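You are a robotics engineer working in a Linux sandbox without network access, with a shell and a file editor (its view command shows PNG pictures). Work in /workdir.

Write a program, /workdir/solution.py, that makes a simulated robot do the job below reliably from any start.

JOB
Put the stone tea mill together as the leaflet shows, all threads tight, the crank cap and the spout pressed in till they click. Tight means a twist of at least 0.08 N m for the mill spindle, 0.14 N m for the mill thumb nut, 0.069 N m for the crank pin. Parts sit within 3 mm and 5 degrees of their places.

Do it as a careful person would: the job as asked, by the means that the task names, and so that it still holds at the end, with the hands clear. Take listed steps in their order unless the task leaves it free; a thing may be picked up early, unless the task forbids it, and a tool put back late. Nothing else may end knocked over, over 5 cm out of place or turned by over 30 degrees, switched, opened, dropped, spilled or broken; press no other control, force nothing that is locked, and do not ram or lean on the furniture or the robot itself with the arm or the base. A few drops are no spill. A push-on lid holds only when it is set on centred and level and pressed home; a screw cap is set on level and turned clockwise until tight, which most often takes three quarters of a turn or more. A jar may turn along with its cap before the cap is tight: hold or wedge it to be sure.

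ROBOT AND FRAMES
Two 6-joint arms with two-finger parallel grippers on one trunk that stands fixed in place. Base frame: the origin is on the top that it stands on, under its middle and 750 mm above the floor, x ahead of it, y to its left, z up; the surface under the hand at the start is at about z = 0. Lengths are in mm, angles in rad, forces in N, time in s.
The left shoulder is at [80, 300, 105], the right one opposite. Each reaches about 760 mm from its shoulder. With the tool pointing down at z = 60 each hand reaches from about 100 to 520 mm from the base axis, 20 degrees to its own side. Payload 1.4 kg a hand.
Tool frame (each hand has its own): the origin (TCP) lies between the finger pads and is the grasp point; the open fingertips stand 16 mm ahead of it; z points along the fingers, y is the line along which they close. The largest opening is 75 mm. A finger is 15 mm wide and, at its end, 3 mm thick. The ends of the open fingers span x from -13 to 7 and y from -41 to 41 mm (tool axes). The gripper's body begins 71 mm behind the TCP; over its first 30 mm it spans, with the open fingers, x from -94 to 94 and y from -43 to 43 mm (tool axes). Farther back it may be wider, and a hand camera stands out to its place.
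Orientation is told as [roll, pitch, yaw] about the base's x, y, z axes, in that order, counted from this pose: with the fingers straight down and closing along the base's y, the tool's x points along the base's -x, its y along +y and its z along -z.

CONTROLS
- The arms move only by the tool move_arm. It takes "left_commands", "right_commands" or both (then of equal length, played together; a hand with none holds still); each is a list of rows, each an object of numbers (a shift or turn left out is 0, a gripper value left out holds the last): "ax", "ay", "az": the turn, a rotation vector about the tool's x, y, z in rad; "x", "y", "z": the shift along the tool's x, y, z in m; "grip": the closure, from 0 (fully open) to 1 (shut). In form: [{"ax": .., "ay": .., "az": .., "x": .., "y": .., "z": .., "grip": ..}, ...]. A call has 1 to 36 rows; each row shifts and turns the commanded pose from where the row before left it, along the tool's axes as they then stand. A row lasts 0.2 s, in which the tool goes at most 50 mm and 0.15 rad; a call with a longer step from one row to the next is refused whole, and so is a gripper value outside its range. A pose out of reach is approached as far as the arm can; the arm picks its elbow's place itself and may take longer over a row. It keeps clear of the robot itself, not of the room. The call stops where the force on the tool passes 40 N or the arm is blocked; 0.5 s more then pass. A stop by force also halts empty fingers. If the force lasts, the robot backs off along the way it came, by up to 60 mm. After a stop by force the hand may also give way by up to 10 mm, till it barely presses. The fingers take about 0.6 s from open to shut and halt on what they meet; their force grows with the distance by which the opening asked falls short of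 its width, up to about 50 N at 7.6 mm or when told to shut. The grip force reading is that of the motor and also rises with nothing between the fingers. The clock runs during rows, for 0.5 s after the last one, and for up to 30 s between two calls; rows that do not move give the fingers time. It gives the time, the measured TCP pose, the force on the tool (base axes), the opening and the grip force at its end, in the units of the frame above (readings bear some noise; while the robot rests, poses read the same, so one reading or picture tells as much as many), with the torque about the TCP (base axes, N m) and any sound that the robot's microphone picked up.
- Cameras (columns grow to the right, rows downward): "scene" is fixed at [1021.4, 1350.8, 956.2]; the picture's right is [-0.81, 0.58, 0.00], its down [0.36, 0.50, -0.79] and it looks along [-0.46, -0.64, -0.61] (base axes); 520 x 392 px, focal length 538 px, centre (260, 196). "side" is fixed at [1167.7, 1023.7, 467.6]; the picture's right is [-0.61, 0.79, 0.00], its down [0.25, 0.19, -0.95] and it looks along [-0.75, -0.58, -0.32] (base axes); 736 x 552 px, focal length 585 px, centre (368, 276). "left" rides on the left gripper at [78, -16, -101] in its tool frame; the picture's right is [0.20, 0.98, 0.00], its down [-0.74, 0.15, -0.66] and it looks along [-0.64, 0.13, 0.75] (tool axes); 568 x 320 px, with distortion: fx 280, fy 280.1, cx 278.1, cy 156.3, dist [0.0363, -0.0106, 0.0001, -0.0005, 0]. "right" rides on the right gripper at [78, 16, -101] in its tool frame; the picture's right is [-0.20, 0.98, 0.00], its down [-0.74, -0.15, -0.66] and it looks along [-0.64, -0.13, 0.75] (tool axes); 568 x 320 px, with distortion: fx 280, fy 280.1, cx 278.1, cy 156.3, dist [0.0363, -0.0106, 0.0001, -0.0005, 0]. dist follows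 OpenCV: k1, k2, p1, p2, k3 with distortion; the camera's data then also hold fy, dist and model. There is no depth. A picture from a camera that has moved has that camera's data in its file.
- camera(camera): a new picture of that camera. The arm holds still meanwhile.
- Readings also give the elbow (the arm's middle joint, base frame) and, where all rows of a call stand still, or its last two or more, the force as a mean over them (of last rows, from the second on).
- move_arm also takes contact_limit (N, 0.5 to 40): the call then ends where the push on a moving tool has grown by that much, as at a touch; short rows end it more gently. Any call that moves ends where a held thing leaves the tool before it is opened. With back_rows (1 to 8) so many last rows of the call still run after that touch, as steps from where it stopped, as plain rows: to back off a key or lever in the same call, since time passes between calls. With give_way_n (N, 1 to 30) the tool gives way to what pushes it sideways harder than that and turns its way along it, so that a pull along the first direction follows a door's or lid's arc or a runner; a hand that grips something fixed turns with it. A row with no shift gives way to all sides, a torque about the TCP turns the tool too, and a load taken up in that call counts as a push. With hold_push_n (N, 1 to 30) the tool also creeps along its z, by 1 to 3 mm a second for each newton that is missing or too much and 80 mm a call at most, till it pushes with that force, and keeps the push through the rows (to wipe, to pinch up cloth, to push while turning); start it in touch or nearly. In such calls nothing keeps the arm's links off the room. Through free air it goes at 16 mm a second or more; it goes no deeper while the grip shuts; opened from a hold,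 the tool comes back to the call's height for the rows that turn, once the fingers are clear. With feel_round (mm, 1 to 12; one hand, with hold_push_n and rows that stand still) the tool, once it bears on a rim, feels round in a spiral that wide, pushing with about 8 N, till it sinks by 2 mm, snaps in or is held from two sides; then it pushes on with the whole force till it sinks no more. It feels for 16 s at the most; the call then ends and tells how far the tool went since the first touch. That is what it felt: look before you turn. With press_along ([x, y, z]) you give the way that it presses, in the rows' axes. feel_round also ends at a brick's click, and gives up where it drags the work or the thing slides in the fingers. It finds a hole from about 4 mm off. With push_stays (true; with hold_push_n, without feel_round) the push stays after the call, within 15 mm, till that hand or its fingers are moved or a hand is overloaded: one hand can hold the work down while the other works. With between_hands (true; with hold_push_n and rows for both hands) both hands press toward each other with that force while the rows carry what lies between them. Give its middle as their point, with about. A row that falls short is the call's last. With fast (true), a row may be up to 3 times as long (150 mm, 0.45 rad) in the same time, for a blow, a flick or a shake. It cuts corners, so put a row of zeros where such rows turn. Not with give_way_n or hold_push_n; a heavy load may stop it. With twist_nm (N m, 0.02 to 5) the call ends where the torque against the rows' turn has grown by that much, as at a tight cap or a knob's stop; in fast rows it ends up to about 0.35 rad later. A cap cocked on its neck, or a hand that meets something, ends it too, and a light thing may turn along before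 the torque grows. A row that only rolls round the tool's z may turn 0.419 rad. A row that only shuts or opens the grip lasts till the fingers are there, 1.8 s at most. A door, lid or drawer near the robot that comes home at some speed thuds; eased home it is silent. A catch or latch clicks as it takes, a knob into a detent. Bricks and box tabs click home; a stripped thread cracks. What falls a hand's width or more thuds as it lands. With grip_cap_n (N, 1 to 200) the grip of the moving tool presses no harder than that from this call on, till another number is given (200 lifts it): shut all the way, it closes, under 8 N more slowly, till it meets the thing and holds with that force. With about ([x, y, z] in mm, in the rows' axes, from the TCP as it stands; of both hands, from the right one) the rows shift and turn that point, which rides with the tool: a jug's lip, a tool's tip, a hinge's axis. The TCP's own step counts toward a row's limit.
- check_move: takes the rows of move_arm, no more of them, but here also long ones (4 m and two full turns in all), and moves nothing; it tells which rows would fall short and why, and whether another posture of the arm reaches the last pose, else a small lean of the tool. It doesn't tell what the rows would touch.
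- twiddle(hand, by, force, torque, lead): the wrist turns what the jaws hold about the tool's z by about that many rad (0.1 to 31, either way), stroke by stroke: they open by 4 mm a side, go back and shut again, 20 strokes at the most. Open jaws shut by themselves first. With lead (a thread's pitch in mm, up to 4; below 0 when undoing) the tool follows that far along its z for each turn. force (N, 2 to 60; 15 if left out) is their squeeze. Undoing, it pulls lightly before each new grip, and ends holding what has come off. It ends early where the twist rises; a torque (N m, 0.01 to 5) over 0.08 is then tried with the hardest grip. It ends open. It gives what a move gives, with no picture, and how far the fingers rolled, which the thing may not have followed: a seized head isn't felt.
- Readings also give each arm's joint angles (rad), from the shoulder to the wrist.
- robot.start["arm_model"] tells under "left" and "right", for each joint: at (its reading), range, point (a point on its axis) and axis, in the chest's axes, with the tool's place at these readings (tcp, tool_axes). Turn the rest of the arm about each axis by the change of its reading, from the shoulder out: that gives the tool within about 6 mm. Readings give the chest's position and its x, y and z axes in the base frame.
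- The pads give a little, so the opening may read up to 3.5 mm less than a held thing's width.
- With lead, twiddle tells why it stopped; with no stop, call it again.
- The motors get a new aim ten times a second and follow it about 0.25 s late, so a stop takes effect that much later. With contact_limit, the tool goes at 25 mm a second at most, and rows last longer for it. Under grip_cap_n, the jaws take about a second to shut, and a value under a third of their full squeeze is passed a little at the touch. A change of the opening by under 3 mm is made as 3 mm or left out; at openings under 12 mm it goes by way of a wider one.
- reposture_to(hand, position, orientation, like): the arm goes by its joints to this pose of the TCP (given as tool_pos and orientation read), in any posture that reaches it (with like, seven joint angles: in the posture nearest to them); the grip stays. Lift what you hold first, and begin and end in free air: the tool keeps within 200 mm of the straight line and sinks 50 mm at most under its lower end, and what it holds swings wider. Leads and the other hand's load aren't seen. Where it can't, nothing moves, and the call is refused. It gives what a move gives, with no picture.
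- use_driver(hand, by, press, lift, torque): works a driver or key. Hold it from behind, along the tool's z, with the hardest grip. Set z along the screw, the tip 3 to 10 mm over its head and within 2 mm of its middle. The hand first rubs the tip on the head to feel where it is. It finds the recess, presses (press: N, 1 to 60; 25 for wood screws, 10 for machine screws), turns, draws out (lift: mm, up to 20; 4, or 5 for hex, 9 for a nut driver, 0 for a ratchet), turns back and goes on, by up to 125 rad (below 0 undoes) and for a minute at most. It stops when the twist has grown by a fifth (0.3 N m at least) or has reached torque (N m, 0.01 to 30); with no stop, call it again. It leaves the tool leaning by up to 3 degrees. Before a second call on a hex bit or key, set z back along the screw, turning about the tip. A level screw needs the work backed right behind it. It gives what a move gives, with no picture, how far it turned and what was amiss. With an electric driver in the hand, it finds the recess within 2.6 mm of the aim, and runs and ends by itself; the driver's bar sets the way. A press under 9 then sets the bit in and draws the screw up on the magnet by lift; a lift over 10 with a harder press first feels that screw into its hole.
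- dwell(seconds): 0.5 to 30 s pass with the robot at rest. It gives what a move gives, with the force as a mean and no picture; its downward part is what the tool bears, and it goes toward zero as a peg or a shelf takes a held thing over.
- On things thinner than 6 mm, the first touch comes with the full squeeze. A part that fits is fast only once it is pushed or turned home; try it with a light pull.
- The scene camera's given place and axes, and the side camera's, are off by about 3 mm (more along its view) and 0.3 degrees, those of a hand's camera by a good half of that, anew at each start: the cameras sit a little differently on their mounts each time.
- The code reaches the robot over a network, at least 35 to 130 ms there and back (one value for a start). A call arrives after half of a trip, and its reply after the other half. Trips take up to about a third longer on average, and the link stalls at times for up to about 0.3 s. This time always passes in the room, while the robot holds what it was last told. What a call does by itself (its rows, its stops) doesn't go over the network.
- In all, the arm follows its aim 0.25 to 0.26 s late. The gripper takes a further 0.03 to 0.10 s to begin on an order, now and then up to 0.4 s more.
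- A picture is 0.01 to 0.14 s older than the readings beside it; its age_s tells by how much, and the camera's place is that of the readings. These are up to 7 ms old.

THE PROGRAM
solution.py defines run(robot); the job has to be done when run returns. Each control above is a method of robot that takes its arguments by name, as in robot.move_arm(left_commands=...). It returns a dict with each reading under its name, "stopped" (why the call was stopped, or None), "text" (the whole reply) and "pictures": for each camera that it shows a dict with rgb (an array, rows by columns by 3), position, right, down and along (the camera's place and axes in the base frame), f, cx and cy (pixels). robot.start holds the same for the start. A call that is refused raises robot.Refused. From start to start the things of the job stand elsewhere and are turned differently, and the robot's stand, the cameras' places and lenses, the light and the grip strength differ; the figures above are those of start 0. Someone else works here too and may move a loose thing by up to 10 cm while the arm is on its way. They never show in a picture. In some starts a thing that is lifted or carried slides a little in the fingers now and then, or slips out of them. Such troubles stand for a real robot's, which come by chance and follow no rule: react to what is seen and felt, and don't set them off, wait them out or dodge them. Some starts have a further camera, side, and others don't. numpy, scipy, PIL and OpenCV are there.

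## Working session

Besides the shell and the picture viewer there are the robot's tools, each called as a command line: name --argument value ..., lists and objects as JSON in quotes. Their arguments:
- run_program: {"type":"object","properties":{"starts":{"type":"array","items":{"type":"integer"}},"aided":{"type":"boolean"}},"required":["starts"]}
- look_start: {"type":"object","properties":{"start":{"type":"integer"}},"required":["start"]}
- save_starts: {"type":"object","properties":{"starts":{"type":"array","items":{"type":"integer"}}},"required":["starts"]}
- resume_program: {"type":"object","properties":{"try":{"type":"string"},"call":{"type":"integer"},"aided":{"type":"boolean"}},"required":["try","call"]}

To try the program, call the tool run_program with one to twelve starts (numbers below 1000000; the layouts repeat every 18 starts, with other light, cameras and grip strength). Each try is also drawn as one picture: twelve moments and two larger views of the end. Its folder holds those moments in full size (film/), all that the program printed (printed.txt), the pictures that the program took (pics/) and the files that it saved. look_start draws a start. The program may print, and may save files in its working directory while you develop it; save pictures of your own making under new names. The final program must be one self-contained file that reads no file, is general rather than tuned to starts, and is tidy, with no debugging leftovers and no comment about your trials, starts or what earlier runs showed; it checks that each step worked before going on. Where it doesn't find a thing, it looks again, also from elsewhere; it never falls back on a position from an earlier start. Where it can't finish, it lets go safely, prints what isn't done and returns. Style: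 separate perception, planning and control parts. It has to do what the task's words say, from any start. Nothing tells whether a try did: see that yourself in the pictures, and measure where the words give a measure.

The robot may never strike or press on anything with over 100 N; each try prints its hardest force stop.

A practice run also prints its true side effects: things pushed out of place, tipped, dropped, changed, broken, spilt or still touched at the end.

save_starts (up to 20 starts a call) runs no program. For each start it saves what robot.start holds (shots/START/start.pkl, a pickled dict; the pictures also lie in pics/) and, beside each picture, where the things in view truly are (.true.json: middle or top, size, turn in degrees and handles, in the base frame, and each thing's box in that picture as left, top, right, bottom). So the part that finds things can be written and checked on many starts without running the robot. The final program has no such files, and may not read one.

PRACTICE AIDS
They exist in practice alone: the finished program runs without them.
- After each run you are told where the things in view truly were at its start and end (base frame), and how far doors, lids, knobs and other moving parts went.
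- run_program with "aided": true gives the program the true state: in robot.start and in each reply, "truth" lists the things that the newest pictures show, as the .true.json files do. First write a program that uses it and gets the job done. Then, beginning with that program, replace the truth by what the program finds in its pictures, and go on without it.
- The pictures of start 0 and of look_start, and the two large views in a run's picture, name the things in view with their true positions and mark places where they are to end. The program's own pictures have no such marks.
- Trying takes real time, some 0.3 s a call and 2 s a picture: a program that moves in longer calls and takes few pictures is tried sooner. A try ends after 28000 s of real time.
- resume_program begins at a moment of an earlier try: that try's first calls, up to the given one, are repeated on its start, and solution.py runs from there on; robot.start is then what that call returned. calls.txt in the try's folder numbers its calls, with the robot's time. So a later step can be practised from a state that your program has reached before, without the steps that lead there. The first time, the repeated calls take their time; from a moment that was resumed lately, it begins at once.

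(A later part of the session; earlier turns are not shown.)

```bash
cd /workdir; cat src/30_perception.py
```

```text
# ======================================================================================================
# Perception
# ======================================================================================================

class Filter:
    """One Gaussian over all that is uncertain: the arms' errors, the cameras' mounts, the things' poses."""

    def __init__(self):
        self.mean, self.cov = np.zeros(0), np.zeros((0, 0))

    def add(self, sigmas):
        block = slice(len(self.mean), len(self.mean) + len(sigmas))
        self.mean, self.cov = np.pad(self.mean, (0, len(sigmas))), np.pad(self.cov, (0, len(sigmas)))
        self.renew(block, sigmas)
        return block

    def renew(self, block, sigmas, rows=None):
        """Start a block anew, as the given combination of the present errors plus noise."""
        rows = np.zeros((len(sigmas), len(self.mean))) if rows is None else rows
        shared = rows @ self.cov
        self.mean[block] = 0
        self.cov[block, :], self.cov[:, block] = shared, shared.T
        self.cov[block, block] = shared @ rows.T + np.diag(np.square(sigmas))

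    def loosen(self, block, sigmas, keep=1.0):
        """Let a block fade by the factor keep and take on noise."""
        keep = np.broadcast_to(keep, len(sigmas))
        self.mean[block] *= keep
        self.cov[block, :] *= keep[:, None]
        self.cov[:, block] *= keep
        self.cov[block, block] += np.diag(np.square(sigmas))


def spread(across, along, tilt, yaw):
    """The sigmas of a pose's six errors."""
    return np.array([across, across, along, tilt, tilt, yaw], float)


class Frame:
    """Something with an uncertain pose, which rides on its parent (None: the table)."""

    def __init__(self, estimate):
        self.estimate, self.block = estimate, estimate.add(np.zeros(6))
        self.parent, self.nominal = None, None

    @property
    def local(self):
        return self.nominal @ nudge(self.estimate.mean[self.block])

    @property
    def pose(self):
        return self.local if self.parent is None else self.parent.pose @ self.local

    def slopes(self):
        """How the pose moves with each entry of the filter, as twists about the base's origin."""
        rows = np.zeros((6, len(self.estimate.mean))) if self.parent is None else self.parent.slopes()
        rows[:, self.block] += adjoint(self.pose)
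        return rows

    def put(self, parent, local, sigmas):
        self.parent, self.nominal = parent, rigid(local)
        self.estimate.renew(self.block, sigmas)

    def hand_to(self, parent, sigmas):
        """Ride on another parent from now on, keeping what is known."""
        here, rows = self.pose, self.slopes() - (0 if parent is None else parent.slopes())
        self.parent, self.nominal = parent, rigid(here if parent is None else inverse(parent.pose) @ here)
        self.estimate.renew(self.block, sigmas, adjoint(inverse(here)) @ rows)

    def loosen(self, sigmas, about=None, twist=None):
        """Allow for a chance move, and make a guessed one, along the own axes or those of a frame given in
        the parent's."""
        about = np.eye(4) if about is None else inverse(self.local) @ about
        root = adjoint(about) * sigmas
        self.estimate.cov[self.block, self.block] += root @ root.T
        if twist is not None:
            self.nominal = rigid(self.local @ about @ nudge(twist) @ inverse(about))
            self.estimate.mean[self.block] = 0

    def rides_on(self, other):
        """Whether it rides on another frame, or on any of a class of them."""
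        return (other in (self.parent, type(self.parent))
                or isinstance(self.parent, Frame) and self.parent.rides_on(other))


class Thing(Frame):
    """A rigid thing. One that is lost keeps its last pose, as an obstacle, until it is found again. Its haunts
    are the places on other things that are made for it, as pairs of a thing and a pose on it. Its rests are the
    ways in which it can lie on the origin, the upright one first. Its anchor is where a hand or a peg last had it."""

    LOST, SIGHTED, SURE = range(3)

    def __init__(self, estimate, name, shape):
        super().__init__(estimate)
        self.name, self.shape, self.trust = name, shape, Thing.LOST
        self.anchor, self.haunts = None, []
        self.corners = np.vstack([solid.corners for solid in shape])
        self.middle, self.size = ball_round(self.corners)
        self.outline = self.corners[ConvexHull(self.corners).vertices]
        self.rests = [np.eye(4)] + [laid(self.corners, np.array(fall) * DEG) for fall in FALLS.get(name, ())]

    @property
    def known(self):
        return self.nominal is not None and (not isinstance(self.parent, Thing) or self.parent.known)

    @property
    def lost(self):
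        return self.trust == Thing.LOST or isinstance(self.parent, Thing) and self.parent.lost

    def rest_near(self, axes):
        return max(self.rests, key=lambda rest: rest[2, :3] @ axes[2, :3])

    @property
    def rest(self):
        return self.rest_near(self.pose)

    @property
    def fallen(self):
        return self.rest is not self.rests[0]

    @property
    def astray(self):
        """Whether it may lie in any way, having left a hand or a peg."""
        return self.anchor is not None and self.name in FALLS

    @property
    def adrift(self):
        """Whether it is astray and lies neither in a hand nor in a place that is made for it."""
        haunts = [host.pose @ local for host, local in self.haunts if host.known and not self.fallen]
        return self.astray and not self.rides_on(Tool) and all(separation(self.pose, one)[0] > 10 for one in haunts)

    def put(self, parent, local, sigmas):
        if isinstance(self.parent, Tool):
            self.anchor = self.pose[:3, 3]
        super().put(parent, local, sigmas)

    def nearness(self, places):
        """How plausible (0 to 1) each place is for it, seeing where its anchor is."""
        return 1 if self.anchor is None else 1 / (1 + (((places - self.anchor)[..., :2] / 250) ** 2).sum(-1) ** 2)

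    def turns(self, rest):
        """Whether its turn about the vertical matters when it lies in this way."""
        return self.name in TURNED or abs(rest[2, 2]) < 0.5

    def stir(self, across, along=0.0, yaw=0.0, swing=0.0):
        """Allow for a chance move on what it lies on, after a guessed swing about the vertical."""
        level = shift(*carry(self.local @ inverse(self.rest), (0, 0, 0)))
        self.loosen(spread(across, along, 0, yaw * self.turns(self.rest)), level, np.r_[[0] * 5, swing])

    def lay(self, frame, across, yaw):
        """Take it to lie at about this pose, by itself."""
        self.put(None, frame, spread(0.3, 0.3, 0.002, 0))
        self.stir(across, 0, yaw)

    def settle(self):
        """Take it to have come to rest on the table, below where it is."""
        if self.name not in TURNED:
            self.loosen(np.zeros(6), twist=np.r_[[0] * 5, np.arctan2(*-self.pose[2, 1::-1])])
        ground = self.pose @ inverse(self.rest)
        self.lay(upright(*ground[:2, 3], 0, yaw_of(ground)) @ self.rest, 2.5 + 10 * tilt_of(ground), 0.03)

    def distance(self, points):
        """How far each point lies outside the thing."""
        local = carry(inverse(self.pose), points)
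        return np.min([solid.distance(local) for solid in self.shape], 0)


class Tool:
    """Where a hand truly is: its reading, put right by the joints' offsets, sag and play, and the stand."""

    PLAY = np.array([0.002, 0.0015, 0.0015, 0.0015, 0.002, 0.003])
    parent = None

    def __init__(self, estimate, kinematics, reading):
        self.estimate, self.kinematics = estimate, kinematics
        self.stand = estimate.add(spread(5, 5, 0.008, 0.008))
        self.joints = estimate.add([0.03] * 6 + [0.02] * 3 + [0.006] * 3)
        self.play = estimate.add(self.PLAY)
        self.reading, self.angles = reading, kinematics.solve(reading)[0]
        self.load = 0.0

    def read(self, reading):
        angles = self.kinematics.solve(reading)[0]
        keep = 0.95 * np.exp(-np.abs(angles - self.angles) / 0.04)
        self.estimate.loosen(self.play, self.PLAY * np.sqrt(1 - keep ** 2), keep)
        self.reading, self.angles = reading, angles

    def _layout(self, angles):
        """The joints' twists, and how each joint's error follows from the filter's entries."""
        tool, points, axes = self.kinematics.forward(angles)
        levers = np.cross(tool[:3, 3] - points, -UP)
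        sag = np.diag((levers * axes).sum(1) / 400)[:, 1:4]
        return tool, np.c_[np.cross(points, axes), axes].T, np.c_[np.eye(6), sag, sag * self.load / 6]

    def _error(self, angles):
        tool, _, mix = self._layout(angles)
        mean = self.estimate.mean
        bent = self.kinematics.forward(angles + mix @ mean[self.joints] + mean[self.play])[0]
        base = shift(*self.kinematics.base)
        return base @ nudge(mean[self.stand]) @ inverse(base) @ bent @ inverse(tool)

    @property
    def pose(self):
        return self._error(self.angles) @ self.reading

    def slopes(self):
        _, twists, mix = self._layout(self.angles)
        rows = np.zeros((6, len(self.estimate.mean)))
        rows[:, self.stand] = adjoint(shift(*self.kinematics.base))
        rows[:, self.joints], rows[:, self.play] = twists @ mix, twists
        return rows

    def angles_for(self, true_poses):
        """The true joint angles for many poses, and by how much their readings stay within the ranges."""
        mean, base = self.estimate.mean, shift(*self.kinematics.base)
        angles, stretch = self.kinematics.solve(base @ nudge(-mean[self.stand]) @ inverse(base) @ true_poses)
        readings = angles - mean[self.joints][:6] - np.r_[0, 0.7 * mean[self.joints][6:9], 0, 0]
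        return angles, np.minimum(stretch, self.kinematics.margin(readings))

    def reading_for(self, true_pose, rounds=3):
        """What the readings will be when the hand is truly at this pose."""
        reading = true_pose
        for _ in range(rounds):
            reading = inverse(self._error(self.kinematics.solve(reading)[0])) @ true_pose
        return reading


def picture_pose(picture):
    axes = np.array([picture["right"], picture["down"], picture["along"]], float).T
    return pose(Rotation.from_matrix(axes).as_matrix(), picture["position"])


class View:
    """A picture with its lens, the camera's frame and the hand in front of it, if any. The hand's grey serves
    to take out the camera's colour cast."""

    HAND_HUE = np.array([0.94, 1.0, 1.06])

    def __init__(self, picture, camera, hand=None):
        self.image = cv2.GaussianBlur(picture["rgb"].astype(np.float32), (0, 0), 0.7)
        self.size = np.array(self.image.shape[1::-1])
        self.focal = np.array([picture["f"], picture.get("fy", picture["f"])], float)
        self.centre = np.array([picture["cx"], picture["cy"]]) - 0.5
        self.lens = np.array(picture.get("dist", np.zeros(5)), float)
        self.camera, self.hand = camera, hand
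        self._gradients = {}
        if hand:
            grey = self.image[cv2.dilate(np.uint8(self.clear), np.ones((21, 21))) == 0] + 1
            gains = self.HAND_HUE / np.median(grey / grey.mean(1, keepdims=True), 0)
            self.image = np.minimum(self.image * np.float32(gains / gains.mean()), 255)

    @cached_property
    def clear(self):
        """Which pixels the hand leaves free."""
        pixels = np.mgrid[2:self.size[1]:4, 2:self.size[0]:4][::-1]
        hidden = np.zeros(pixels.shape[1:], np.uint8)
        if self.hand:
            mount = self.camera.local
            rays = self.rays(pixels.reshape(2, -1).T) @ mount[:3, :3].T
            hidden[:] = np.isfinite(cast([(self.hand, np.eye(4))], mount[:3, 3], rays)[0]).reshape(hidden.shape)
        return cv2.resize(cv2.dilate(hidden, np.ones((3, 3))), tuple(self.size), interpolation=cv2.INTER_NEAREST) == 0

    def pixels(self, camera, points):
        """Where points of the room show, with the camera at this pose."""
        return self.project((points - camera[:3, 3]) @ camera[:3, :3])

    def covers(self, camera, points, margin=3):
        """Which points of the room lie in the picture and not behind the hand."""
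        pixels = self.pixels(camera, points)
        x, y = np.moveaxis(pixels.clip(0, self.size - 1).astype(int), -1, 0)
        return ((points - camera[:3, 3]) @ camera[:3, 2] > 50) & self.inside(pixels, margin) & self.clear[y, x]

    def sharpness(self, camera, points):
        """How many pixels a level millimetre spans at each point, with the camera at this pose; 0 where unseen."""
        rays = points - camera[:3, 3]
        length = np.linalg.norm(rays, axis=1)
        steepness = np.maximum(-rays[:, 2] / length - 0.3, 0) / 0.7
        return self.focal[0] / length * np.sqrt(steepness) * self.covers(camera, points, 22)

    def gradients(self, level):
        """The colour gradients along x and y of the picture halved so many times."""
        if level not in self._gradients:
            image = self.image
            for _ in range(level):
                image = cv2.pyrDown(image)
            self._gradients[level] = [cv2.Sobel(image, cv2.CV_32F, *order, scale=1 / 8) for order in ((1, 0), (0, 1))]
        return self._gradients[level]

    def project(self, points):
        """The pixels of points given in the camera's frame."""
        x, y = np.moveaxis(points[..., :2] / np.maximum(points[..., 2:], 1.0), -1, 0)
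        k1, k2, p1, p2, k3 = self.lens
        r2 = np.minimum(x * x + y * y, 2.5)
        gain = 1 + r2 * (k1 + r2 * (k2 + r2 * k3))
        bent = x * gain + 2 * p1 * x * y + p2 * (r2 + 2 * x * x), y * gain + p1 * (r2 + 2 * y * y) + 2 * p2 * x * y
        return np.stack(bent, -1) * self.focal + self.centre

    def rays(self, pixels):
        """The directions of pixels in the camera's frame."""
        matrix = np.array([[self.focal[0], 0, self.centre[0]], [0, self.focal[1], self.centre[1]], [0, 0, 1]])
        flat = cv2.undistortPoints(np.array(pixels, float).reshape(-1, 1, 2), matrix, self.lens)[:, 0]
        return np.c_[flat, np.ones(len(flat))]

    def inside(self, pixels, margin=3):
        return ((pixels > margin) & (pixels < self.size - 1 - margin)).all(-1)

    def read(self, pixels):
        """The colours at a 2-D array of pixels."""
        pixels = pixels.astype(np.float32)
        return cv2.remap(self.image, pixels[..., 0], pixels[..., 1], cv2.INTER_LINEAR,
                         borderMode=cv2.BORDER_REPLICATE)


def cast(bodies, eye, rays):
    """For each ray: how far it gets among the (shape, pose) bodies, the colour it meets and the body's number."""
    reach, owner = np.full(len(rays), np.inf), np.full(len(rays), -1)
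    colour, squares = np.tile(np.array(TABLE, float), (len(rays), 1)), (rays ** 2).sum(1)
    for number, (shape, frame) in enumerate(bodies):
        local_eye, local_rays = carry(inverse(frame), eye), rays @ frame[:3, :3]
        for solid in shape:
            apart = solid.middle - local_eye
            near = np.flatnonzero(apart @ apart - (local_rays @ apart) ** 2 / squares < solid.size ** 2)
            if len(near):
                t, faces = solid.hit(local_eye, local_rays[near])
                nearer = t < reach[near]
                near = near[nearer]
                reach[near], colour[near], owner[near] = t[nearer], solid.colours[faces[nearer]], number
    return reach, colour, owner


class Edges:
    """The points at which a shape should show edges in a view, and the step in colour expected at each."""

    def __init__(self, view, camera, shape, frame, bodies, mask=None, spacing=5.0):
        """bodies holds all that stands in the view, the shape too; mask is a body that only hides."""
        eye, to_camera = camera[:3, 3], inverse(camera)
        step = spacing * max(np.linalg.norm(frame[:3, 3] - eye), 100) / view.focal[0]
        step = min(step, max(step / 2, max(solid.size for solid in shape) / 10))
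        local_eye = carry(inverse(frame), eye)
        curves = [(*curve, solid.shiny) for solid in shape for curve in solid.curves(local_eye, step)]
        counts = [len(curve[0]) for curve in curves]
        points = carry(frame, np.vstack([curve[0] for curve in curves]))
        seen = carry(to_camera, points)
        pixels = view.project(seen)
        index = np.flatnonzero((seen[:, 2] > 20) & view.inside(pixels))
        points, pixels = points[index], pixels[index]
        tangents = np.vstack([curve[1] for curve in curves])[index] @ frame[:3, :3].T

        rays = points - eye
        length = np.linalg.norm(rays, axis=1, keepdims=True)
        across = unit(np.cross(rays, tangents))
        aside = across * 1.2 * length / view.focal[0]
        bodies = bodies + ([mask] if mask else [])
        reach, colour, owner = cast(bodies, eye, np.vstack([rays, rays + aside, rays - aside]))
        reach, colour, owner = reach.reshape(3, -1), np.sqrt(colour).reshape(3, -1, 3), owner.reshape(3, -1)
        change = colour[1] - colour[2]
        good = (reach[0] > 1 - 2 / length[:, 0]) & (np.linalg.norm(change, axis=1) > 1)
        if mask:
            good &= (owner != len(bodies) - 1).all(0)

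        normals = unit(view.project(carry(to_camera, points + 0.5 * tangents)) - pixels) @ [[0, 1], [-1, 0]]
        scale = ((view.project(carry(to_camera, points + 0.1 * across)) - pixels) * normals).sum(1)[:, None] / 0.1
        pull = across * np.abs(scale)
        self.points, self.pixels, self.normals = points[good], pixels[good], (normals * np.sign(scale))[good]
        self.slopes = np.c_[pull, np.cross(points, pull)][good]
        self.change = unit(change)[good]
        self.curve = np.repeat(np.arange(len(curves)), counts)[index][good]
        shiny = np.repeat([curve[2] for curve in curves], counts)[index]
        self.doubt = np.maximum(0.5 * shiny, 0.25 * (owner[1] != owner[2]))[good]

    def __len__(self):
        return len(self.pixels)

    def measure(self, view, sigma, offset=(0, 0)):
        """How far along its normal each edge truly lies, and how clearly it shows (0 to 1)."""
        half = np.ceil(min(2.5 * sigma + 1, 10))
        steps = np.arange(-half - 1, half + 1.01, 0.5)
        line = (self.pixels + offset)[:, None] + steps[:, None] * self.normals[:, None]
        along = (self.normals @ [[0, 1], [-1, 0]])[:, None]
        colours = sum(view.read(line + a * along) for a in (-1.2, 0, 1.2)) / 3
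        change = colours[:, 2:] - colours[:, :-2]
        agreed, size = np.einsum("nmc,nc->nm", change, self.change), np.linalg.norm(change, axis=2)
        strength = np.maximum(np.where(agreed > 0, (agreed + size) / 2, 0), size * self.doubt[:, None])
        before, middle, after = strength[:, :-2], strength[:, 1:-1], strength[:, 2:]
        peaks = np.where((middle > before) & (middle >= after) & (middle > 3), middle, 0)
        places = steps[2:-2] + 0.25 * (before - after) / np.minimum(before - 2 * middle + after, -1e-6) * (peaks > 0)
        best = np.arange(len(self)), (np.tanh(peaks / 25) / (1 + (places / (2 * sigma)) ** 2)).argmax(1)
        return places[best], np.tanh(peaks[best] / 15)

    def matched(self, view):
        """Which edges show where they are drawn."""
        misses, clarity = self.measure(view, 0.45)
        return (clarity > 0) & (np.abs(misses) < 0.9)

    def hold(self, matched, moves):
        """The share of matched edges among those that tell against a move, for the mix of moves (columns of
        twists) for which it is least. A mere line or a ring says nothing of a slide or a turn along itself."""
        slopes = self.slopes @ moves / np.linalg.norm(self.slopes[:, :3], axis=1, keepdims=True)
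        whole = slopes.T @ slopes + 0.5 * np.eye(slopes.shape[1])
        return np.linalg.eigvals(np.linalg.solve(whole, slopes[matched].T @ slopes[matched])).real.min()

    def information(self, misses, weights):
        """The normal equations for the shape's twist; each curve may lie a little off as a whole."""
        weighted = self.slopes * weights[:, None]
        matrix, vector = weighted.T @ self.slopes, weighted.T @ misses
        for curve in np.unique(self.curve):
            own = self.curve == curve
            total, slope = weights[own].sum() + 1 / 0.25 ** 2, weighted[own].sum(0)
            matrix -= np.outer(slope, slope) / total
            vector -= slope * (weights[own] @ misses[own]) / total
        return matrix, vector

    def scores(self, view, radius, most=120, level=0):
        """How well the edges match the (halved) picture at each shift of up to radius of its pixels."""
        gradients = view.gradients(level)
        total = np.zeros((2 * radius + 1, 2 * radius + 1), np.float32)
        chosen = np.linspace(0, len(self) - 1, min(most, len(self))).astype(int)
        for i in chosen:
            low = np.round(self.pixels[i] / 2 ** level).astype(int) - radius
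            (x0, y0), (x1, y1) = np.maximum(low, 0), np.minimum(low + 2 * radius + 1, gradients[0].shape[1::-1])
            gx, gy = (g[y0:y1, x0:x1] @ self.change[i].astype(np.float32) for g in gradients)
            nx, ny = self.normals[i].tolist()
            across = nx * gx + ny * gy
            strength = np.maximum(across, -self.doubt[i] * across) - np.abs(ny * gx - nx * gy)
            total[y0 - low[1]:y1 - low[1], x0 - low[0]:x1 - low[0]] += np.tanh(np.maximum(strength, 0) / 8)
        return total / len(chosen)


class Scene:
    """The things on the table, and their fitting to pictures."""

    FLOOR = spread(0.1, 0.1, 0.002, 0.002)

    def __init__(self):
        self.estimate = Filter()
        self.things = {name: Thing(self.estimate, name, shape) for name, shape in SHAPES.items()}
        self["crank"].put(self["runner stone"], np.eye(4), np.zeros(6))
        for name, place in PEGS.items():
            self[name].haunts.append((self["peg board"], shift(*place)))
            self[name].put(*self[name].haunts[0], spread(0.4, 0.1, 0.005, 0))
        for name in ("crank", *PEGS):
            self[name].trust = Thing.SURE

    def __getitem__(self, name):
        return self.things[name]

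    @property
    def known(self):
        return [thing for thing in self.things.values() if thing.known]

    @property
    def found(self):
        return [thing for thing in self.things.values() if not thing.lost]

    def family(self, thing):
        """A thing and all that rides on it."""
        return [thing] + [other for other in self.things.values() if other.rides_on(thing) and other.trust]

    def forget_unsure(self):
        """Stop making room for bystanders that no picture has borne out."""
        for name in BYSTANDERS:
            if self[name].trust < Thing.SURE:
                self[name].nominal, self[name].trust = None, Thing.LOST

    @property
    def state(self):
        frames = [(thing, thing.parent, thing.nominal, thing.trust) for thing in self.things.values()]
        return self.estimate.mean.copy(), self.estimate.cov.copy(), frames

    @state.setter
    def state(self, state):
        self.estimate.mean, self.estimate.cov = state[0].copy(), state[1].copy()
        for thing, *values in state[2]:
            thing.parent, thing.nominal, thing.trust = values

    def in_view(self, view):
        to_camera, things = inverse(view.camera.pose), []
        slopes = view.size / 2 / view.focal
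        for thing in self.found:
            seen = carry(to_camera @ thing.pose, thing.middle)
            if np.all(np.abs(seen[:2]) - slopes * seen[2] < thing.size * np.hypot(1, slopes)):
                things.append(thing)
        return things

    def open_to(self, eye, points, but=(), tolerance=25):
        """Which points no thing hides from the eye."""
        rays = points - eye
        reach = cast([(thing.shape, thing.pose) for thing in self.found if thing not in but], eye, rays)[0]
        return reach > 1 - tolerance / np.linalg.norm(rays, axis=1)

    def ground(self, places):
        """The height of what lies at each place, and which thing that is (None: the table)."""
        eye, things = 1e5 * UP, [thing for thing in self.found if not thing.rides_on(Tool)]
        reach, _, owner = cast([(thing.shape, thing.pose) for thing in things], eye, places * (1, 1, 0) - eye)
        return eye[2] * (1 - np.minimum(reach, 1)), [(things + [None])[number] for number in owner]

    def edges(self, view, things, spacing=5.0):
        camera = view.camera.pose
        bodies = {thing: (thing.shape, thing.pose) for thing in self.in_view(view) + things}
        mask = view.hand and (view.hand, view.camera.parent.pose)
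        return {thing: Edges(view, camera, *bodies[thing], list(bodies.values()), mask, spacing) for thing in things}

    def observe(self, view, things, least=0.4, near=False):
        """Fit things to a picture. Return the share of matched edges of those that showed enough of them;
        the estimate takes in only the things whose share is at least as asked. near: they lie within a few
        pixels of where they are drawn."""
        estimate, shares = self.estimate, {}
        prior = estimate.mean.copy()
        edges = {thing: e for thing, e in self.edges(view, things).items() if len(e) >= 12}
        starts = {thing: (np.zeros(2), 2.5) if near else self._first_guess(view, thing, e)
                  for thing, e in edges.items()}
        while edges:
            cov, found = self._fit(view, edges, starts, prior)
            shares.update(found)
            worst = min(found, key=found.get)
            if found[worst] >= least:
                estimate.cov = cov
                break
            estimate.mean = prior.copy()
            del edges[worst]
        return shares

    def choose(self, view, things, guesses, least):
        """Fit things as they are, and unless that fits well also after each guess at how they moved. A fit's
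        share is lessened by its guess's handicap and by how unlikely a shift it took. Keep the best fit if its
        share is at least as asked, and return that share; 1 if the picture doesn't show them."""
        before = best = self.state
        top, block = 0.0, things[0].block
        for handicap, guess in [(0, None), *guesses]:
            if top + handicap < 0.9:
                if guess:
                    guess()
                mean, cov, _ = self.state
                share = np.mean(list(self.observe(view, things, 0).values()) or [0 if guess else 1])
                moved = (self.estimate.mean - mean)[block]
                share -= handicap + 0.02 * np.clip(moved @ np.linalg.pinv(cov[block, block], 1e-9) @ moved - 4, 0, 12)
                if share > top:
                    top, best = share, self.state
                self.state = before
        if top >= least:
            self.state = best
        return top

    def _first_guess(self, view, thing, edges):
        """A thing's likely shift in the picture, and how many pixels its edges may be off from there."""
        slopes = edges.slopes @ (thing.slopes() - view.camera.slopes())
        sigma = np.sqrt(np.percentile(((slopes @ self.estimate.cov) * slopes).sum(1), 85))
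        if sigma < 2:
            return np.zeros(2), max(sigma, 0.8)
        radius = int(min(3 * sigma, 70))
        scores = cv2.GaussianBlur(edges.scores(view, radius), (0, 0), 1.0 if sigma < 8 else 1.5)
        grid = np.mgrid[-radius:radius + 1, -radius:radius + 1]
        scores *= 1 - 0.02 * (grid ** 2).sum(0) / sigma ** 2
        best = np.unravel_index(scores.argmax(), scores.shape)
        return np.array(best[::-1], float) - radius, min(1 + sigma / 5, 3.0)

    def _fit(self, view, edges, starts, prior):
        """An iterated Kalman update. It moves the mean and returns the new covariance and the shares."""
        estimate, things = self.estimate, list(edges)
        rounds = 6 if max(sigma for _, sigma in starts.values()) > 1.5 else 4
        for step in range(rounds):
            edges = self.edges(view, things) if step else edges
            size, shares = 6 * len(things), {}
            matrix, floor, vector = np.zeros((size, size)), np.zeros((size, size)), np.zeros(size)
            for number, thing in enumerate(things):
                offset, sigma = starts[thing]
                offset, sigma = offset * (step == 0), sigma * (0.45 / sigma) ** (step / (rounds - 1))
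                if len(edges[thing]) < 6:
                    shares[thing] = 0.0
                    continue
                misses, clarity = edges[thing].measure(view, sigma, offset)
                weights = clarity / (sigma ** 2 + misses ** 2)
                own = slice(6 * number, 6 * number + 6)
                matrix[own, own], vector[own] = edges[thing].information(misses + edges[thing].normals @ offset,
                                                                         weights)
                root = adjoint(thing.pose) * self.FLOOR
                floor[own, own] = root @ root.T
                shares[thing] = float(np.mean((clarity > 0) & (np.abs(misses) < 0.9)))
            camera = view.camera.slopes()
            rows = np.vstack([thing.slopes() - camera for thing in things])
            shared = estimate.cov @ rows.T
            gain = shared @ np.linalg.inv(np.eye(size) + matrix @ (rows @ shared + floor))
            estimate.mean = prior + gain @ (vector + matrix @ rows @ (estimate.mean - prior))
        cov = estimate.cov - gain @ matrix @ shared.T
        return (cov + cov.T) / 2, shares
```

```bash
cd /workdir; cat dev/rp.py dev/dv.py dev/harness.py dev/full.py; cat src/50_control.py
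```

```text
"""replay the finder on dumps"""
from dv import *
class FakeTool:
    def __init__(s,k,a): s.kinematics,s.angles=k,a
_r=Fake(0); KIN=[Kinematics(_r.start,s) for s in('left','right')]
def renew(sc):
    for t in sc.things.values():
        n=Thing(Filter(),t.name,SHAPES[t.name]); t.shape,t.corners,t.middle,t.size,t.outline,t.rests=n.shape,n.corners,n.middle,n.size,n.outline,n.rests
        if not hasattr(t,'anchor'): t.anchor=None
def finder(sc,v):
    tools=[FakeTool(k,k.solve(arm_pose(type('A',(),dict(kinematics=k)),20*DEG,290,330,50*DEG))[0]) for k in KIN]
    if v.hand:
        T=v.camera.parent; T.load=getattr(T,'load',0.); tools[int(T.kinematics.base[1]<0)]=T
    return Finder(sc,tools)
def matches(run,n,name,anchor):
    sc,v=dump(run,n); renew(sc); F=finder(sc,v); t=sc[name]; t.trust=0; t.anchor=np.array(anchor,float); out=[]
    for k,rest in enumerate(t.rests):
        for s,fr,c in F._matches(v,t,rest,None): out.append((round(s,2),k,carry(fr,t.middle).round(),bool(c)))
    return sorted(out,key=lambda a:-a[0]),sc,v
"""dev helpers around lib"""
import sys,pickle,glob,json,time,re,os
from dataclasses import replace
from lib import *
np.set_printoptions(precision=2,suppress=True,linewidth=170)
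_vinit=View.__init__
def _vi(s,picture,*a,**k): s.rgb=picture['rgb']; _vinit(s,picture,*a,**k)
View.__init__=_vi
def nat(s): return [int(t) if t.isdigit() else t for t in re.split(r'(\d+)',s)]
HEIGHT={'mill base':110,'peg board':20,'mill spindle':59.3,'brass sleeve':40,'runner stone':46,'mill thumb nut':17,'crank pin':65,'crank grip':44,'crank cap':16,'copper hopper':50,'hopper lid':33,'powder bowl':34,'powder sieve':18,'bamboo spout':18,'paper cup':146,'other paper cup':146,'leaflet':265}
def true_pose(t):
    T=upright(*t['centre'],np.radians(t['yaw']))@shift(z=-HEIGHT[t['name']]/2)
    return T@shift({'mill base':-40,'runner stone':22.5}.get(t['name'],0))
def shot_truth(k):
    T={}
    for f in glob.glob(f'/workdir/shots/{k}/pics/*.true.json'):
        for t in json.load(open(f))['things']:
            if t['name']=='paper cup' and 'paper cup' in T and T['paper cup']['centre']!=t['centre']: T['other paper cup']=t
            else: T[t['name']]=t
    if 'leaflet' not in T and k in LEAF: T['leaflet']=dict(name='leaflet',centre=[*LEAF[k][:2],133],yaw=LEAF[k][2])
    return T
LEAF={0:(-59,641,89),3:(-22,643,89),4:(-96,640,90),5:(-107,679,89),6:(-106,712,89),7:(704,-436,-91),9:(-96,640,90),14:(42,628,94)}
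def seed(scene,truth,sig=1.0,noise=0,rng=None):
    for n,t in truth.items():
        if n in SHAPES and n not in PEGS:
            T=true_pose(t); T[2,3]=0
            if noise: T[:2,3]+=rng.normal(0,noise,2)
            scene[n].put(None,T,spread(max(sig,noise),.3,.002,.015 if n in('mill base','peg board','runner stone','bamboo spout','leaflet') else 0)); scene[n].trust=2
    for n,p in PEGS.items(): scene[n].put(scene['peg board'],shift(*p),spread(.4,.1,.005,0))
def overlay(scene,view,things=None,scale=2,label='',gamma=.8,crop=None):
    things=[t for t in scene.things.values() if t.known] if things is None else things
    im=cv2.resize((255*(view.rgb[:,:,::-1]/255.)**gamma).astype(np.uint8),None,fx=scale,fy=scale,interpolation=cv2.INTER_CUBIC)
    for t,e in scene.edges(view,things).items():
        if len(e)==0: continue
        m,c=e.measure(view,.45)
        for u,ok in zip(e.pixels,(c>0)&(np.abs(m)<.9)):
            cv2.circle(im,tuple(np.round(((u+.5)*scale-.5)*16).astype(int).tolist()),13,(0,255,0) if ok else (0,0,255),-1,cv2.LINE_AA,4)
    if crop: im=im[int(crop[1]*scale):int(crop[3]*scale),int(crop[0]*scale):int(crop[2]*scale)].copy()
    cv2.putText(im,label,(4,16),0,.5,(0,255,255),1); return im
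def tile(ims,cols):
    h=max(i.shape[0] for i in ims);w=max(i.shape[1] for i in ims)
    ims=[cv2.copyMakeBorder(i,0,h-i.shape[0],0,w-i.shape[1],0) for i in ims]
    while len(ims)%cols: ims.append(np.zeros_like(ims[0]))
    return np.vstack([np.hstack(ims[i:i+cols]) for i in range(0,len(ims),cols)])
class Fake:
    def __init__(s,k): s.start=pickle.load(open(f'/workdir/shots/{k}/start.pkl','rb'))
    def camera(s,camera): return {'pictures':{camera:s.pic}}
def short(sh): return ' '.join('%s=%.2f'%(t.name.split()[-1],v) for t,v in sh.items())
def dpose(A,B):
    D=inverse(A)@B; return np.r_[D[:3,3],turn_vector(D[:3,:3])/DEG]
def reshape(t):
    n=Thing(Filter(),t.name,SHAPES.get(t.name.rstrip(' 0123456789'),t.shape)); t.shape,t.corners,t.middle,t.size=n.shape,n.corners,n.middle,n.size
def upgrade(sc):
    for n in SHAPES:
        if n not in sc.things:
            sc.things[n]=Thing(sc.estimate,n,SHAPES[n])
            if n=='crank': sc[n].put(sc['runner stone'],np.eye(4),np.zeros(6))
    for t in sc.things.values(): reshape(t)
def dump(run,n):
    sc,cam,hand,rgb,focal,centre,lens=pickle.load(open(f'/workdir/runs/{run}/d/{n:04d}.pkl','rb'))
    return sc,View(dict(rgb=rgb,f=focal[0],fy=focal[1],cx=centre[0]+.5,cy=centre[1]+.5,dist=lens),cam,hand)
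def replay(s):
    """survey of run 013: job, truth and a generator of views"""
    st,rec,truth=pickle.load(open(f'/workdir/runs/013_start{s}/survey.pkl','rb'))
    r=Fake(s%18); r.start=st; job=Assembly(r)
    def views():
        for side,rep,p in rec:
            if side=='scene':
                cam=Frame(job.scene.estimate); cam.put(None,picture_pose(p),spread(3,5,.005,.005)); yield side,View(p,cam)
            else:
                a=job.arms[side=='right']; a.reply=rep; r.pic=p; yield side,a.view()
    return job,truth,views()
SURVEYS=(18,19,21,22,23,24,25,26,27,30,31,32)
"""dev harness: logging, overlays, state saving around lib.Job"""
from dv import *
import lib,traceback,copy
class Spy:
    def __init__(s,r,n=0): s.r=r; s.start=r.start; s.Refused=r.Refused; s.truth={}; s.n=n; s.t=r.start['t']; s.note(r.start)
    def note(s,rep):
        s.t=rep.get('t',s.t)
        for t in rep.get('truth') or []: s.truth[t['name']]=t
    def __getattr__(s,n):
        f=getattr(s.r,n)
        def call(**kw):
            s.n+=1; rep=f(**kw); s.note(rep)
            if n=='check_move' and 'fall short' in rep['text']: log('   CHECK',rep['text'][:300].replace('\n',' | '))
            return rep
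        return call
LOG=None; G={}
def log(*a,show=False):
    global LOG
    if LOG is None: LOG=open('log.txt','a')
    print(*a,file=LOG,flush=True)
    if show: print(*a)
def caller(depth=2):
    names=[f.name for f in traceback.extract_stack()[:-depth] if f.filename.endswith('lib.py') and f.name not in('play','attempt','fit','run','work')]
    return '.'.join(names[-2:])
def f1(v,n=1): return '('+','.join('%.*f'%(n,x) for x in v)+')'
_attempt=Arm.attempt
def attempt(a,commands,gaps=None,**o):
    why=_attempt(a,commands,gaps,**o); r=a.reply; job=G['job']; lag=a.tool.reading[:3,3]-commands[-1][:3,3]
    extra=[l for l in r['text'].split('\n') if not re.match(r'(t|left_[\w ]+|right_[\w ]+|chest \w+):|(left|right) joints allow',l) and l.strip() and not l.startswith('stops so far') and not l.startswith('stopped in')]
    rel=''
    st=G.get('step')
    if st and job.scene[st.name].known and job.scene[st.host].known:
        th=job.scene[st.name]; D=inverse(job.planner.seat(st))@th.pose
        if th.parent is a.tool and np.abs(D[:2,3]).max()<20: rel=' rel'+f1(D[:3,3])+f1(D[:2,2]/DEG)
    log('%4d %6.1f %s %-20s n%-2d p%s lag%s F%s Tz%.2f g%.1f/%.0f%s %s %s'%(a.robot.n,r['t'],a.side[0],caller(),len(commands),f1(a.pose[:3,3],0),f1(lag),f1(a.sense('ft_force'),0),a.sense('ft_torque')[2],a.gap,a.sense('gripper_force'),rel,why or '',' | '.join(extra)[:260]))
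    return why
Arm.attempt=attempt
_observe=Scene.observe
def observe(sc,view,things,least=.4,near=False):
    if G.get('quiet'): return _observe(sc,view,things,least,near)
    P={t:t.pose for t in things}; C=view.camera.pose
    sh=_observe(sc,view,things,least,near); n=G['job'].robot.n
    if things and things[0].name=='fingers':
        if sh and min(sh.values())<.55: log('        fingers',short(sh))
        return sh
    moved=' '.join('%s%s'%(t.name.split()[-1],f1((t.pose-P[t])[:3,3])) for t in things if np.abs((t.pose-P[t])[:3,3]).max()>1.5)
    if sh: log('%4d        look %-16s cam%s %s %s'%(n,caller(),f1((view.camera.pose-C)[:3,3]),short(sh),moved))
    return sh
Scene.observe=observe
_choose=Scene.choose
def choose(sc,view,things,guesses,least):
    P=things[0].pose; G['quiet']=True; count=[0]
    def counted(g):
        def f(): count[0]+=1; g()
        return f
    try: top=_choose(sc,view,things,[(h,counted(g)) for h,g in guesses],least)
    finally: G['quiet']=False
    D=things[0].pose
    log('%4d        need %s=%.2f guesses %d moved %s %.1fdeg'%(G['job'].robot.n,things[0].name.split()[-1],top,count[0],f1((D-P)[:3,3]),separation(P,D)[1]/DEG)); return top
Scene.choose=choose
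_view=Arm.view
def view(a):
    v=_view(a); keep(v); return v
Arm.view=view
def keep(v):
    job=G['job']; G['view']=v
    if G.get('dump',True): os.makedirs('d',exist_ok=True); pickle.dump((job.scene,v.camera,v.hand,v.rgb,v.focal,v.centre,v.lens),open(f'd/{job.robot.n:04d}.pkl','wb'))
def draw(v,label):
    job=G['job']; os.makedirs('v',exist_ok=True)
    cv2.imwrite(f'v/{job.robot.n:04d}.jpg',overlay(job.scene,v,job.scene.in_view(v) or [job.mill][:job.mill.known],label=f'{job.robot.n} {label}'))
_look=Skills.look
def look(job,arm,*needed):
    try: return _look(job,arm,*needed)
    finally: draw(G['view'],caller(1))
Skills.look=look
_scan=Finder.scan
def scan(F,v):
    if not v.hand: keep(v)
    t0=time.process_time(); G['quiet']=True
    try: _scan(F,v)
    finally: G['quiet']=False
    log('%4d        scan %s cpu%.1f'%(G['job'].robot.n,' '.join('%s%s%s'%(t.name.split()[-1],'-?!'[0 if t.lost else t.trust],'' if t.lost or t.parent else '%.2f(%.0f,%.0f)'%(F.scores.get(t,0),*t.pose[:2,3])) for t in F.scene.things.values() if not(t.parent and t.trust==2)),time.process_time()-t0))
    draw(v,'scan')
Finder.scan=scan
_survey=Skills.survey
def survey(job,wanted):
    try: return _survey(job,wanted)
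    except Trouble as e:
        if e.__cause__: log('SURVEY BROKE',''.join(traceback.format_exception(e.__cause__))[-900:],show=True)
        raise
Skills.survey=survey
_doubt=Skills.doubt
def doubt(job,t): log('        DOUBT',t.name); _doubt(job,t)
Skills.doubt=doubt
_recover=Assembly.recover
def recover(job,st,e):
    if e.__cause__: log(''.join(traceback.format_exception(e.__cause__)))
    log('TROUBLE',st.name,'|',str(e)[:110],'| call',job.robot.n,'in',caller_of(e),show=True); save(job,f't{job.robot.n}')
    try: _recover(job,st,e)
    except Trouble as e2: log('   in recover:',e2,show=True); raise
Assembly.recover=recover
def caller_of(e): return '.'.join(f.name for f in traceback.extract_tb(e.__traceback__) if f.filename.endswith('lib.py') and f.name not in('fit','work','play'))
_fit=Assembly.fit
def fit(job,st):
    again=False; G['step']=st; log('=====',STEPS.index(st),st.name); r=_fit(job,st)
    if not r and not again: report(job,st); save(job,f's{STEPS.index(st)}')
    return r
Assembly.fit=fit
for _n in('transfer','swing','strokes'):
    def wrapped(P,*st,f=getattr(Planner,_n),n=_n):
        t0=time.process_time(); r=f(P,*st)
        log('        plan',n,{'transfer':lambda:'%s cost %.1f w%.0f/%.0f stop %s'%(r.arm.side,r.cost,r.width,r.gap,r.stop is not None and f1(r.stop[:2,3],0)),'swing':lambda:'%.0f deg'%(r/DEG),'strokes':lambda:r[0].side+f1(np.array(r[1:])/DEG,0)}[n](),'cpu%.1f'%(time.process_time()-t0)); return r
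    setattr(Planner,_n,wrapped)
def start_number(): return int(re.search(r'start(\d+)',os.getcwd()).group(1))
def save(job,name):
    if "set_on" in vars(job): return
    r=job.robot; job.robot=None; reps=[a.reply for a in job.arms]
    for a in job.arms: a.robot=None; a.reply={k:v for k,v in a.reply.items() if k!='pictures'}
    pickle.dump((r.n,job),open(f'{name}.state','wb'))
    job.robot=r
    for a,rep in zip(job.arms,reps): a.robot=r; a.reply=rep
    log('SAVED',name,'call',r.n,'t',r.t)
def load(robot,path):
    n,job=pickle.load(open(path,'rb')); job.robot=Spy(robot,n)
    for a in job.arms: a.robot=job.robot
    G['job']=job; return job
def fresh(robot):
    job=G['job']=Assembly(Spy(robot)); return job
def report(job,st):
    th=job.scene[st.name]; D=inverse(job.mill.pose)@th.pose
    log('DONE %s call %d t %.0f in mill %s yaw %.0f'%(st.name,job.robot.n,job.robot.t,f1(D[:3,3]),yaw_of(D)/DEG))
def begin(job):
    for arm in job.arms: arm.play(straight(arm.command,rest_pose(arm)))
    job.survey(list(job.scene.things.values())); log('SURVEY t',job.robot.t,show=True)
def ghosts(job):
    init=Room.__init__
    def more(room,scene,*a,**k):
        init(room,scene,*a,**k); M=job.mill.pose
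        for n,p in(('runner stone',(0,0,100)),('crank',(0,0,100)),('copper hopper',(0,0,131)),('hopper lid',(0,0,174)),('crank grip',(-80.6,0,136)),('crank cap',(-80.6,0,180))):
            t=scene[n]; T=M@shift(*p); room.solids.append((t.shape,inverse(T),carry(T,t.middle),t.size))
    Room.__init__=more
_travel=Skills.travel
def travel(job,arm,goal,gap=None,then=None):
    try: return _travel(job,arm,goal,gap,then)
    except Trouble as e:
        if 'clear way' in str(e):
            room=job.planner.room(arm); g=max(gap or 0,arm.gap); job.noway=goal
            log('  NO WAY',arm.side,f1(arm.pose[:3,3],0),'->',f1(goal[:3,3],0),room.judge(np.array([arm.pose,goal]),g,True),'routes',len(list(room.route(arm.pose,goal,g))))
        raise
Skills.travel=travel
_refit=Finder.refit
def refit(F,v,t,share):
    if not t.adrift: return _refit(F,v,t,share)
    P=t.pose; t0=time.process_time(); r=_refit(F,v,t,share)
    if time.process_time()-t0>.05: log('%4d        refit %s share %.2f -> %s moved %s %.1fdeg tilt %.0f cpu%.1f'%(G['job'].robot.n,t.name.split()[-1],share,r,f1((t.pose-P)[:3,3]),separation(P,t.pose)[1]/DEG,tilt_of(t.pose)/DEG,time.process_time()-t0))
    return r
Finder.refit=refit
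import sys; sys.path.insert(0,'/workdir/dev')
from harness import *
def run(robot): fresh(robot).run()
# ======================================================================================================
# Control
# ======================================================================================================

class Arm:
    """One arm. Goals are true poses; the commands and readings behind them stay in here."""

    STIFFNESS = np.array([80, 80, 80, 10, 10, 10]) * 1000.0
    MOST_STRAIN = 20.0

    def __init__(self, robot, side, scene):
        self.robot, self.side = robot, side
        self.lift, self.lift_point, self.clicked, self.shut = 0.0, PAD, False, False
        self.reply, self.aim, self.failures = robot.start, None, []
        self.kinematics = Kinematics(robot.start, side)
        self.command = self._reading()
        self.tool = Tool(scene.estimate, self.kinematics, self.command)
        self.mount, self.pictures = inverse(self.command) @ picture_pose(robot.start["pictures"][side]), 1
        self.camera = Frame(scene.estimate)
        self.camera.put(self.tool, self.mount, spread(1.5, 1.8, 0.004, 0.004))
        self.lens = View(robot.start["pictures"][side], self.camera, hand_shape(FULL_GAP))
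        self.fingers = Thing(scene.estimate, "fingers", finger_shape(FULL_GAP))
        self.fingers.put(self.tool, np.eye(4), spread(0.2, 0.3, 0, 0))

    def sense(self, name):
        return np.array(self.reply[f"{self.side}_{name}"], float)

    def _reading(self):
        return pose(Rotation.from_euler("xyz", self.sense("orientation")).as_matrix() @ DOWN, self.sense("tool_pos"))

    @property
    def pose(self):
        return self.tool.pose

    @property
    def gap(self):
        return float(self.sense("finger_gap"))

    @property
    def holds(self):
        """Whether something keeps the closing fingers apart."""
        return self.shut and self.gap > 2.5

    def spans(self, width):
        """Whether the fingers stand as they would on a thing of this width."""
        return abs(self.gap + 1 - width) < 4

    def view(self):
        picture = self.robot.camera(camera=self.side)["pictures"][self.side]
        self.pictures += 1
        self.mount = blend(self.mount, inverse(self._reading()) @ picture_pose(picture), 1 / self.pictures)
        self.tool.read(picture_pose(picture) @ inverse(self.mount))
        return View(picture, self.camera, hand_shape(self.gap))

    def _rows(self, commands):
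        rows = []
        for before, after in zip([self.command] + commands, commands):
            step = inverse(before) @ after
            values = np.r_[step[:3, 3] / 1000, turn_vector(step[:3, :3])]
            rows.append(dict(zip(("x", "y", "z", "ax", "ay", "az"), values.tolist())))
        return rows

    def attempt(self, commands, gaps=None, **options):
        """Send commanded poses, with finger openings by row number. Return why it stopped early, or None."""
        for first in range(0, len(commands), 36):
            batch = commands[first:first + 36]
            rows = self._rows(batch)
            for number, gap in (gaps or {}).items():
                if first <= number < first + 36:
                    rows[number - first]["grip"], self.shut = float(np.clip(1 - gap / FULL_GAP, 0, 1)), gap == 0
            try:
                self.reply = self.robot.move_arm(**{f"{self.side}_commands": rows}, **options)
            except self.robot.Refused as refusal:
                return f"refused a move ({refusal})"
            self.tool.read(self._reading())
            self.command = batch[-1]
            self.clicked |= bool(re.search(r"heard:.*(click|snap)", self.reply["text"]))
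            if self.reply["stopped"]:
                self.command, self.lift = self.tool.reading, 0.0
                return self.reply["stopped"]
            if "out of reach" in self.reply["text"]:
                self.command = self.slack
                if separation(self.command, batch[-1])[0] > 12:
                    return "is at the end of its reach"
        return None

    def play(self, commands, gaps=None, **options):
        why = self.attempt(commands, gaps, **options)
        if why:
            raise (Trouble if "left the tool" in why else Blocked)(f"the {self.side} arm {why}")

    def allows(self, commands):
        """Whether the robot would follow these commands all the way."""
        some = [commands[k] for k in np.unique(np.linspace(0, len(commands) - 1, 30).round().astype(int))]
        try:
            return "fall short" not in self.robot.check_move(**{f"{self.side}_commands": self._rows(some)})["text"]
        except self.robot.Refused:
            return True

    def open(self, gap):
        self.play([self.command], {0: gap})

    def close(self, force):
        self.play([self.command], {0: 0.0}, grip_cap_n=force)

    def pause(self):
        """Wait till the hand and its fingers have come to rest."""
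        for _ in range(4):
            gap = self.gap
            self.play([self.command] * 3)
            if abs(self.gap - gap) < 1:
                break

    def _yield(self, angles, lift):
        """By how much the commands have to lead the joints for the hand to bear an upward force."""
        tool, points, axes = self.kinematics.forward(angles)
        return (np.cross(carry(tool, self.lift_point) - points, lift * UP) * axes).sum(1) / self.STIFFNESS

    def _posture(self, angles):
        """The command for joint angles, as far as their ranges allow."""
        return self.kinematics.forward(np.clip(angles, self.kinematics.low + 0.01, self.kinematics.high - 0.01))[0]

    @property
    def slack(self):
        """The command under which the hand stays where it is and bears nothing but its load."""
        return self._posture(self.tool.angles + self._yield(self.tool.angles, self.lift))

    @property
    def strain(self):
        """How far the hand is kept from where the command would bring it."""
        return separation(self.command, self.slack)[0]

    def relax(self):
        self.play(straight(self.command, self.slack, 15))

    def resync(self):
        """In free air a large lag means that a stop has left the robot with another command than noted here."""
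        distance, angle = separation(self.command, self.slack)
        if distance > 11 or angle > 0.05:
            self.command = self.slack

    def bearing(self, lift, point=None):
        """Commands by which the hand, where it is, takes up a weight (below 0: presses down) at a tool point."""
        angles = self.kinematics.solve(self.command)[0] - self._yield(self.tool.angles, self.lift)
        self.lift, self.lift_point = lift, self.lift_point if point is None else point
        return straight(self.command, self._posture(angles + self._yield(self.tool.angles, lift)), 8)

    def joint_path(self, stops, pace=42.0):
        """Commands that take the load past the true poses, pace apart at most, with the joints turning evenly."""
        angles = self.kinematics.solve(np.array([self.command] + [self.tool.reading_for(stop) for stop in stops]))[0]
        angles[1:] += [self._yield(row, self.tool.load) for row in angles[1:]]
        commands = []
        for a, b in zip(angles, angles[1:]):
            count = int(np.ceil(np.abs(b - a).max() / 0.14))
            while count:
                shares = np.r_[0, np.arange(count + 1) + 0.5, count + 1] / (count + 1)
                poses = [self.kinematics.forward(a + share * (b - a))[0] for share in shares]
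                excess = max(max(length / pace, swing / 0.13) for length, swing in map(separation, poses, poses[1:]))
                if excess <= 1:
                    commands += poses[1:] if np.abs(b - a).max() > 0.005 else []
                    break
                count = int(np.ceil(count * excess))
        return commands or [self.command]

    def command_for(self, goal):
        """The command that brings the hand to a true pose, if the arm lags behind it as it does now."""
        commanded, wanted = self.kinematics.solve(np.array([self.command, self.tool.reading_for(goal)]))[0]
        return self._posture(commanded + wanted - self.tool.angles)

    def go(self, goal, step=20.0, **options):
        """Move straight to a pose."""
        self.play(straight(self.command, self.command_for(goal), step), **options)

    def slide(self, offset, step=10.0, **options):
        self.play(straight(self.command, shift(*offset) @ self.command, step), **options)

    def settle(self, goal, point, across, along, tries=3):
        """Nudge the hand until a point of the tool is where it would be at the goal."""
        for _ in range(tries):
            miss = carry(goal, point) - carry(self.pose, point)
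            if np.hypot(*miss[:2]) < across and abs(miss[2]) < along:
                break
            if self.strain > self.MOST_STRAIN:
                raise Trouble(f"something is in the {self.side} hand's way")
            self.slide(miss * (1, 1, abs(miss[2]) > along))
```

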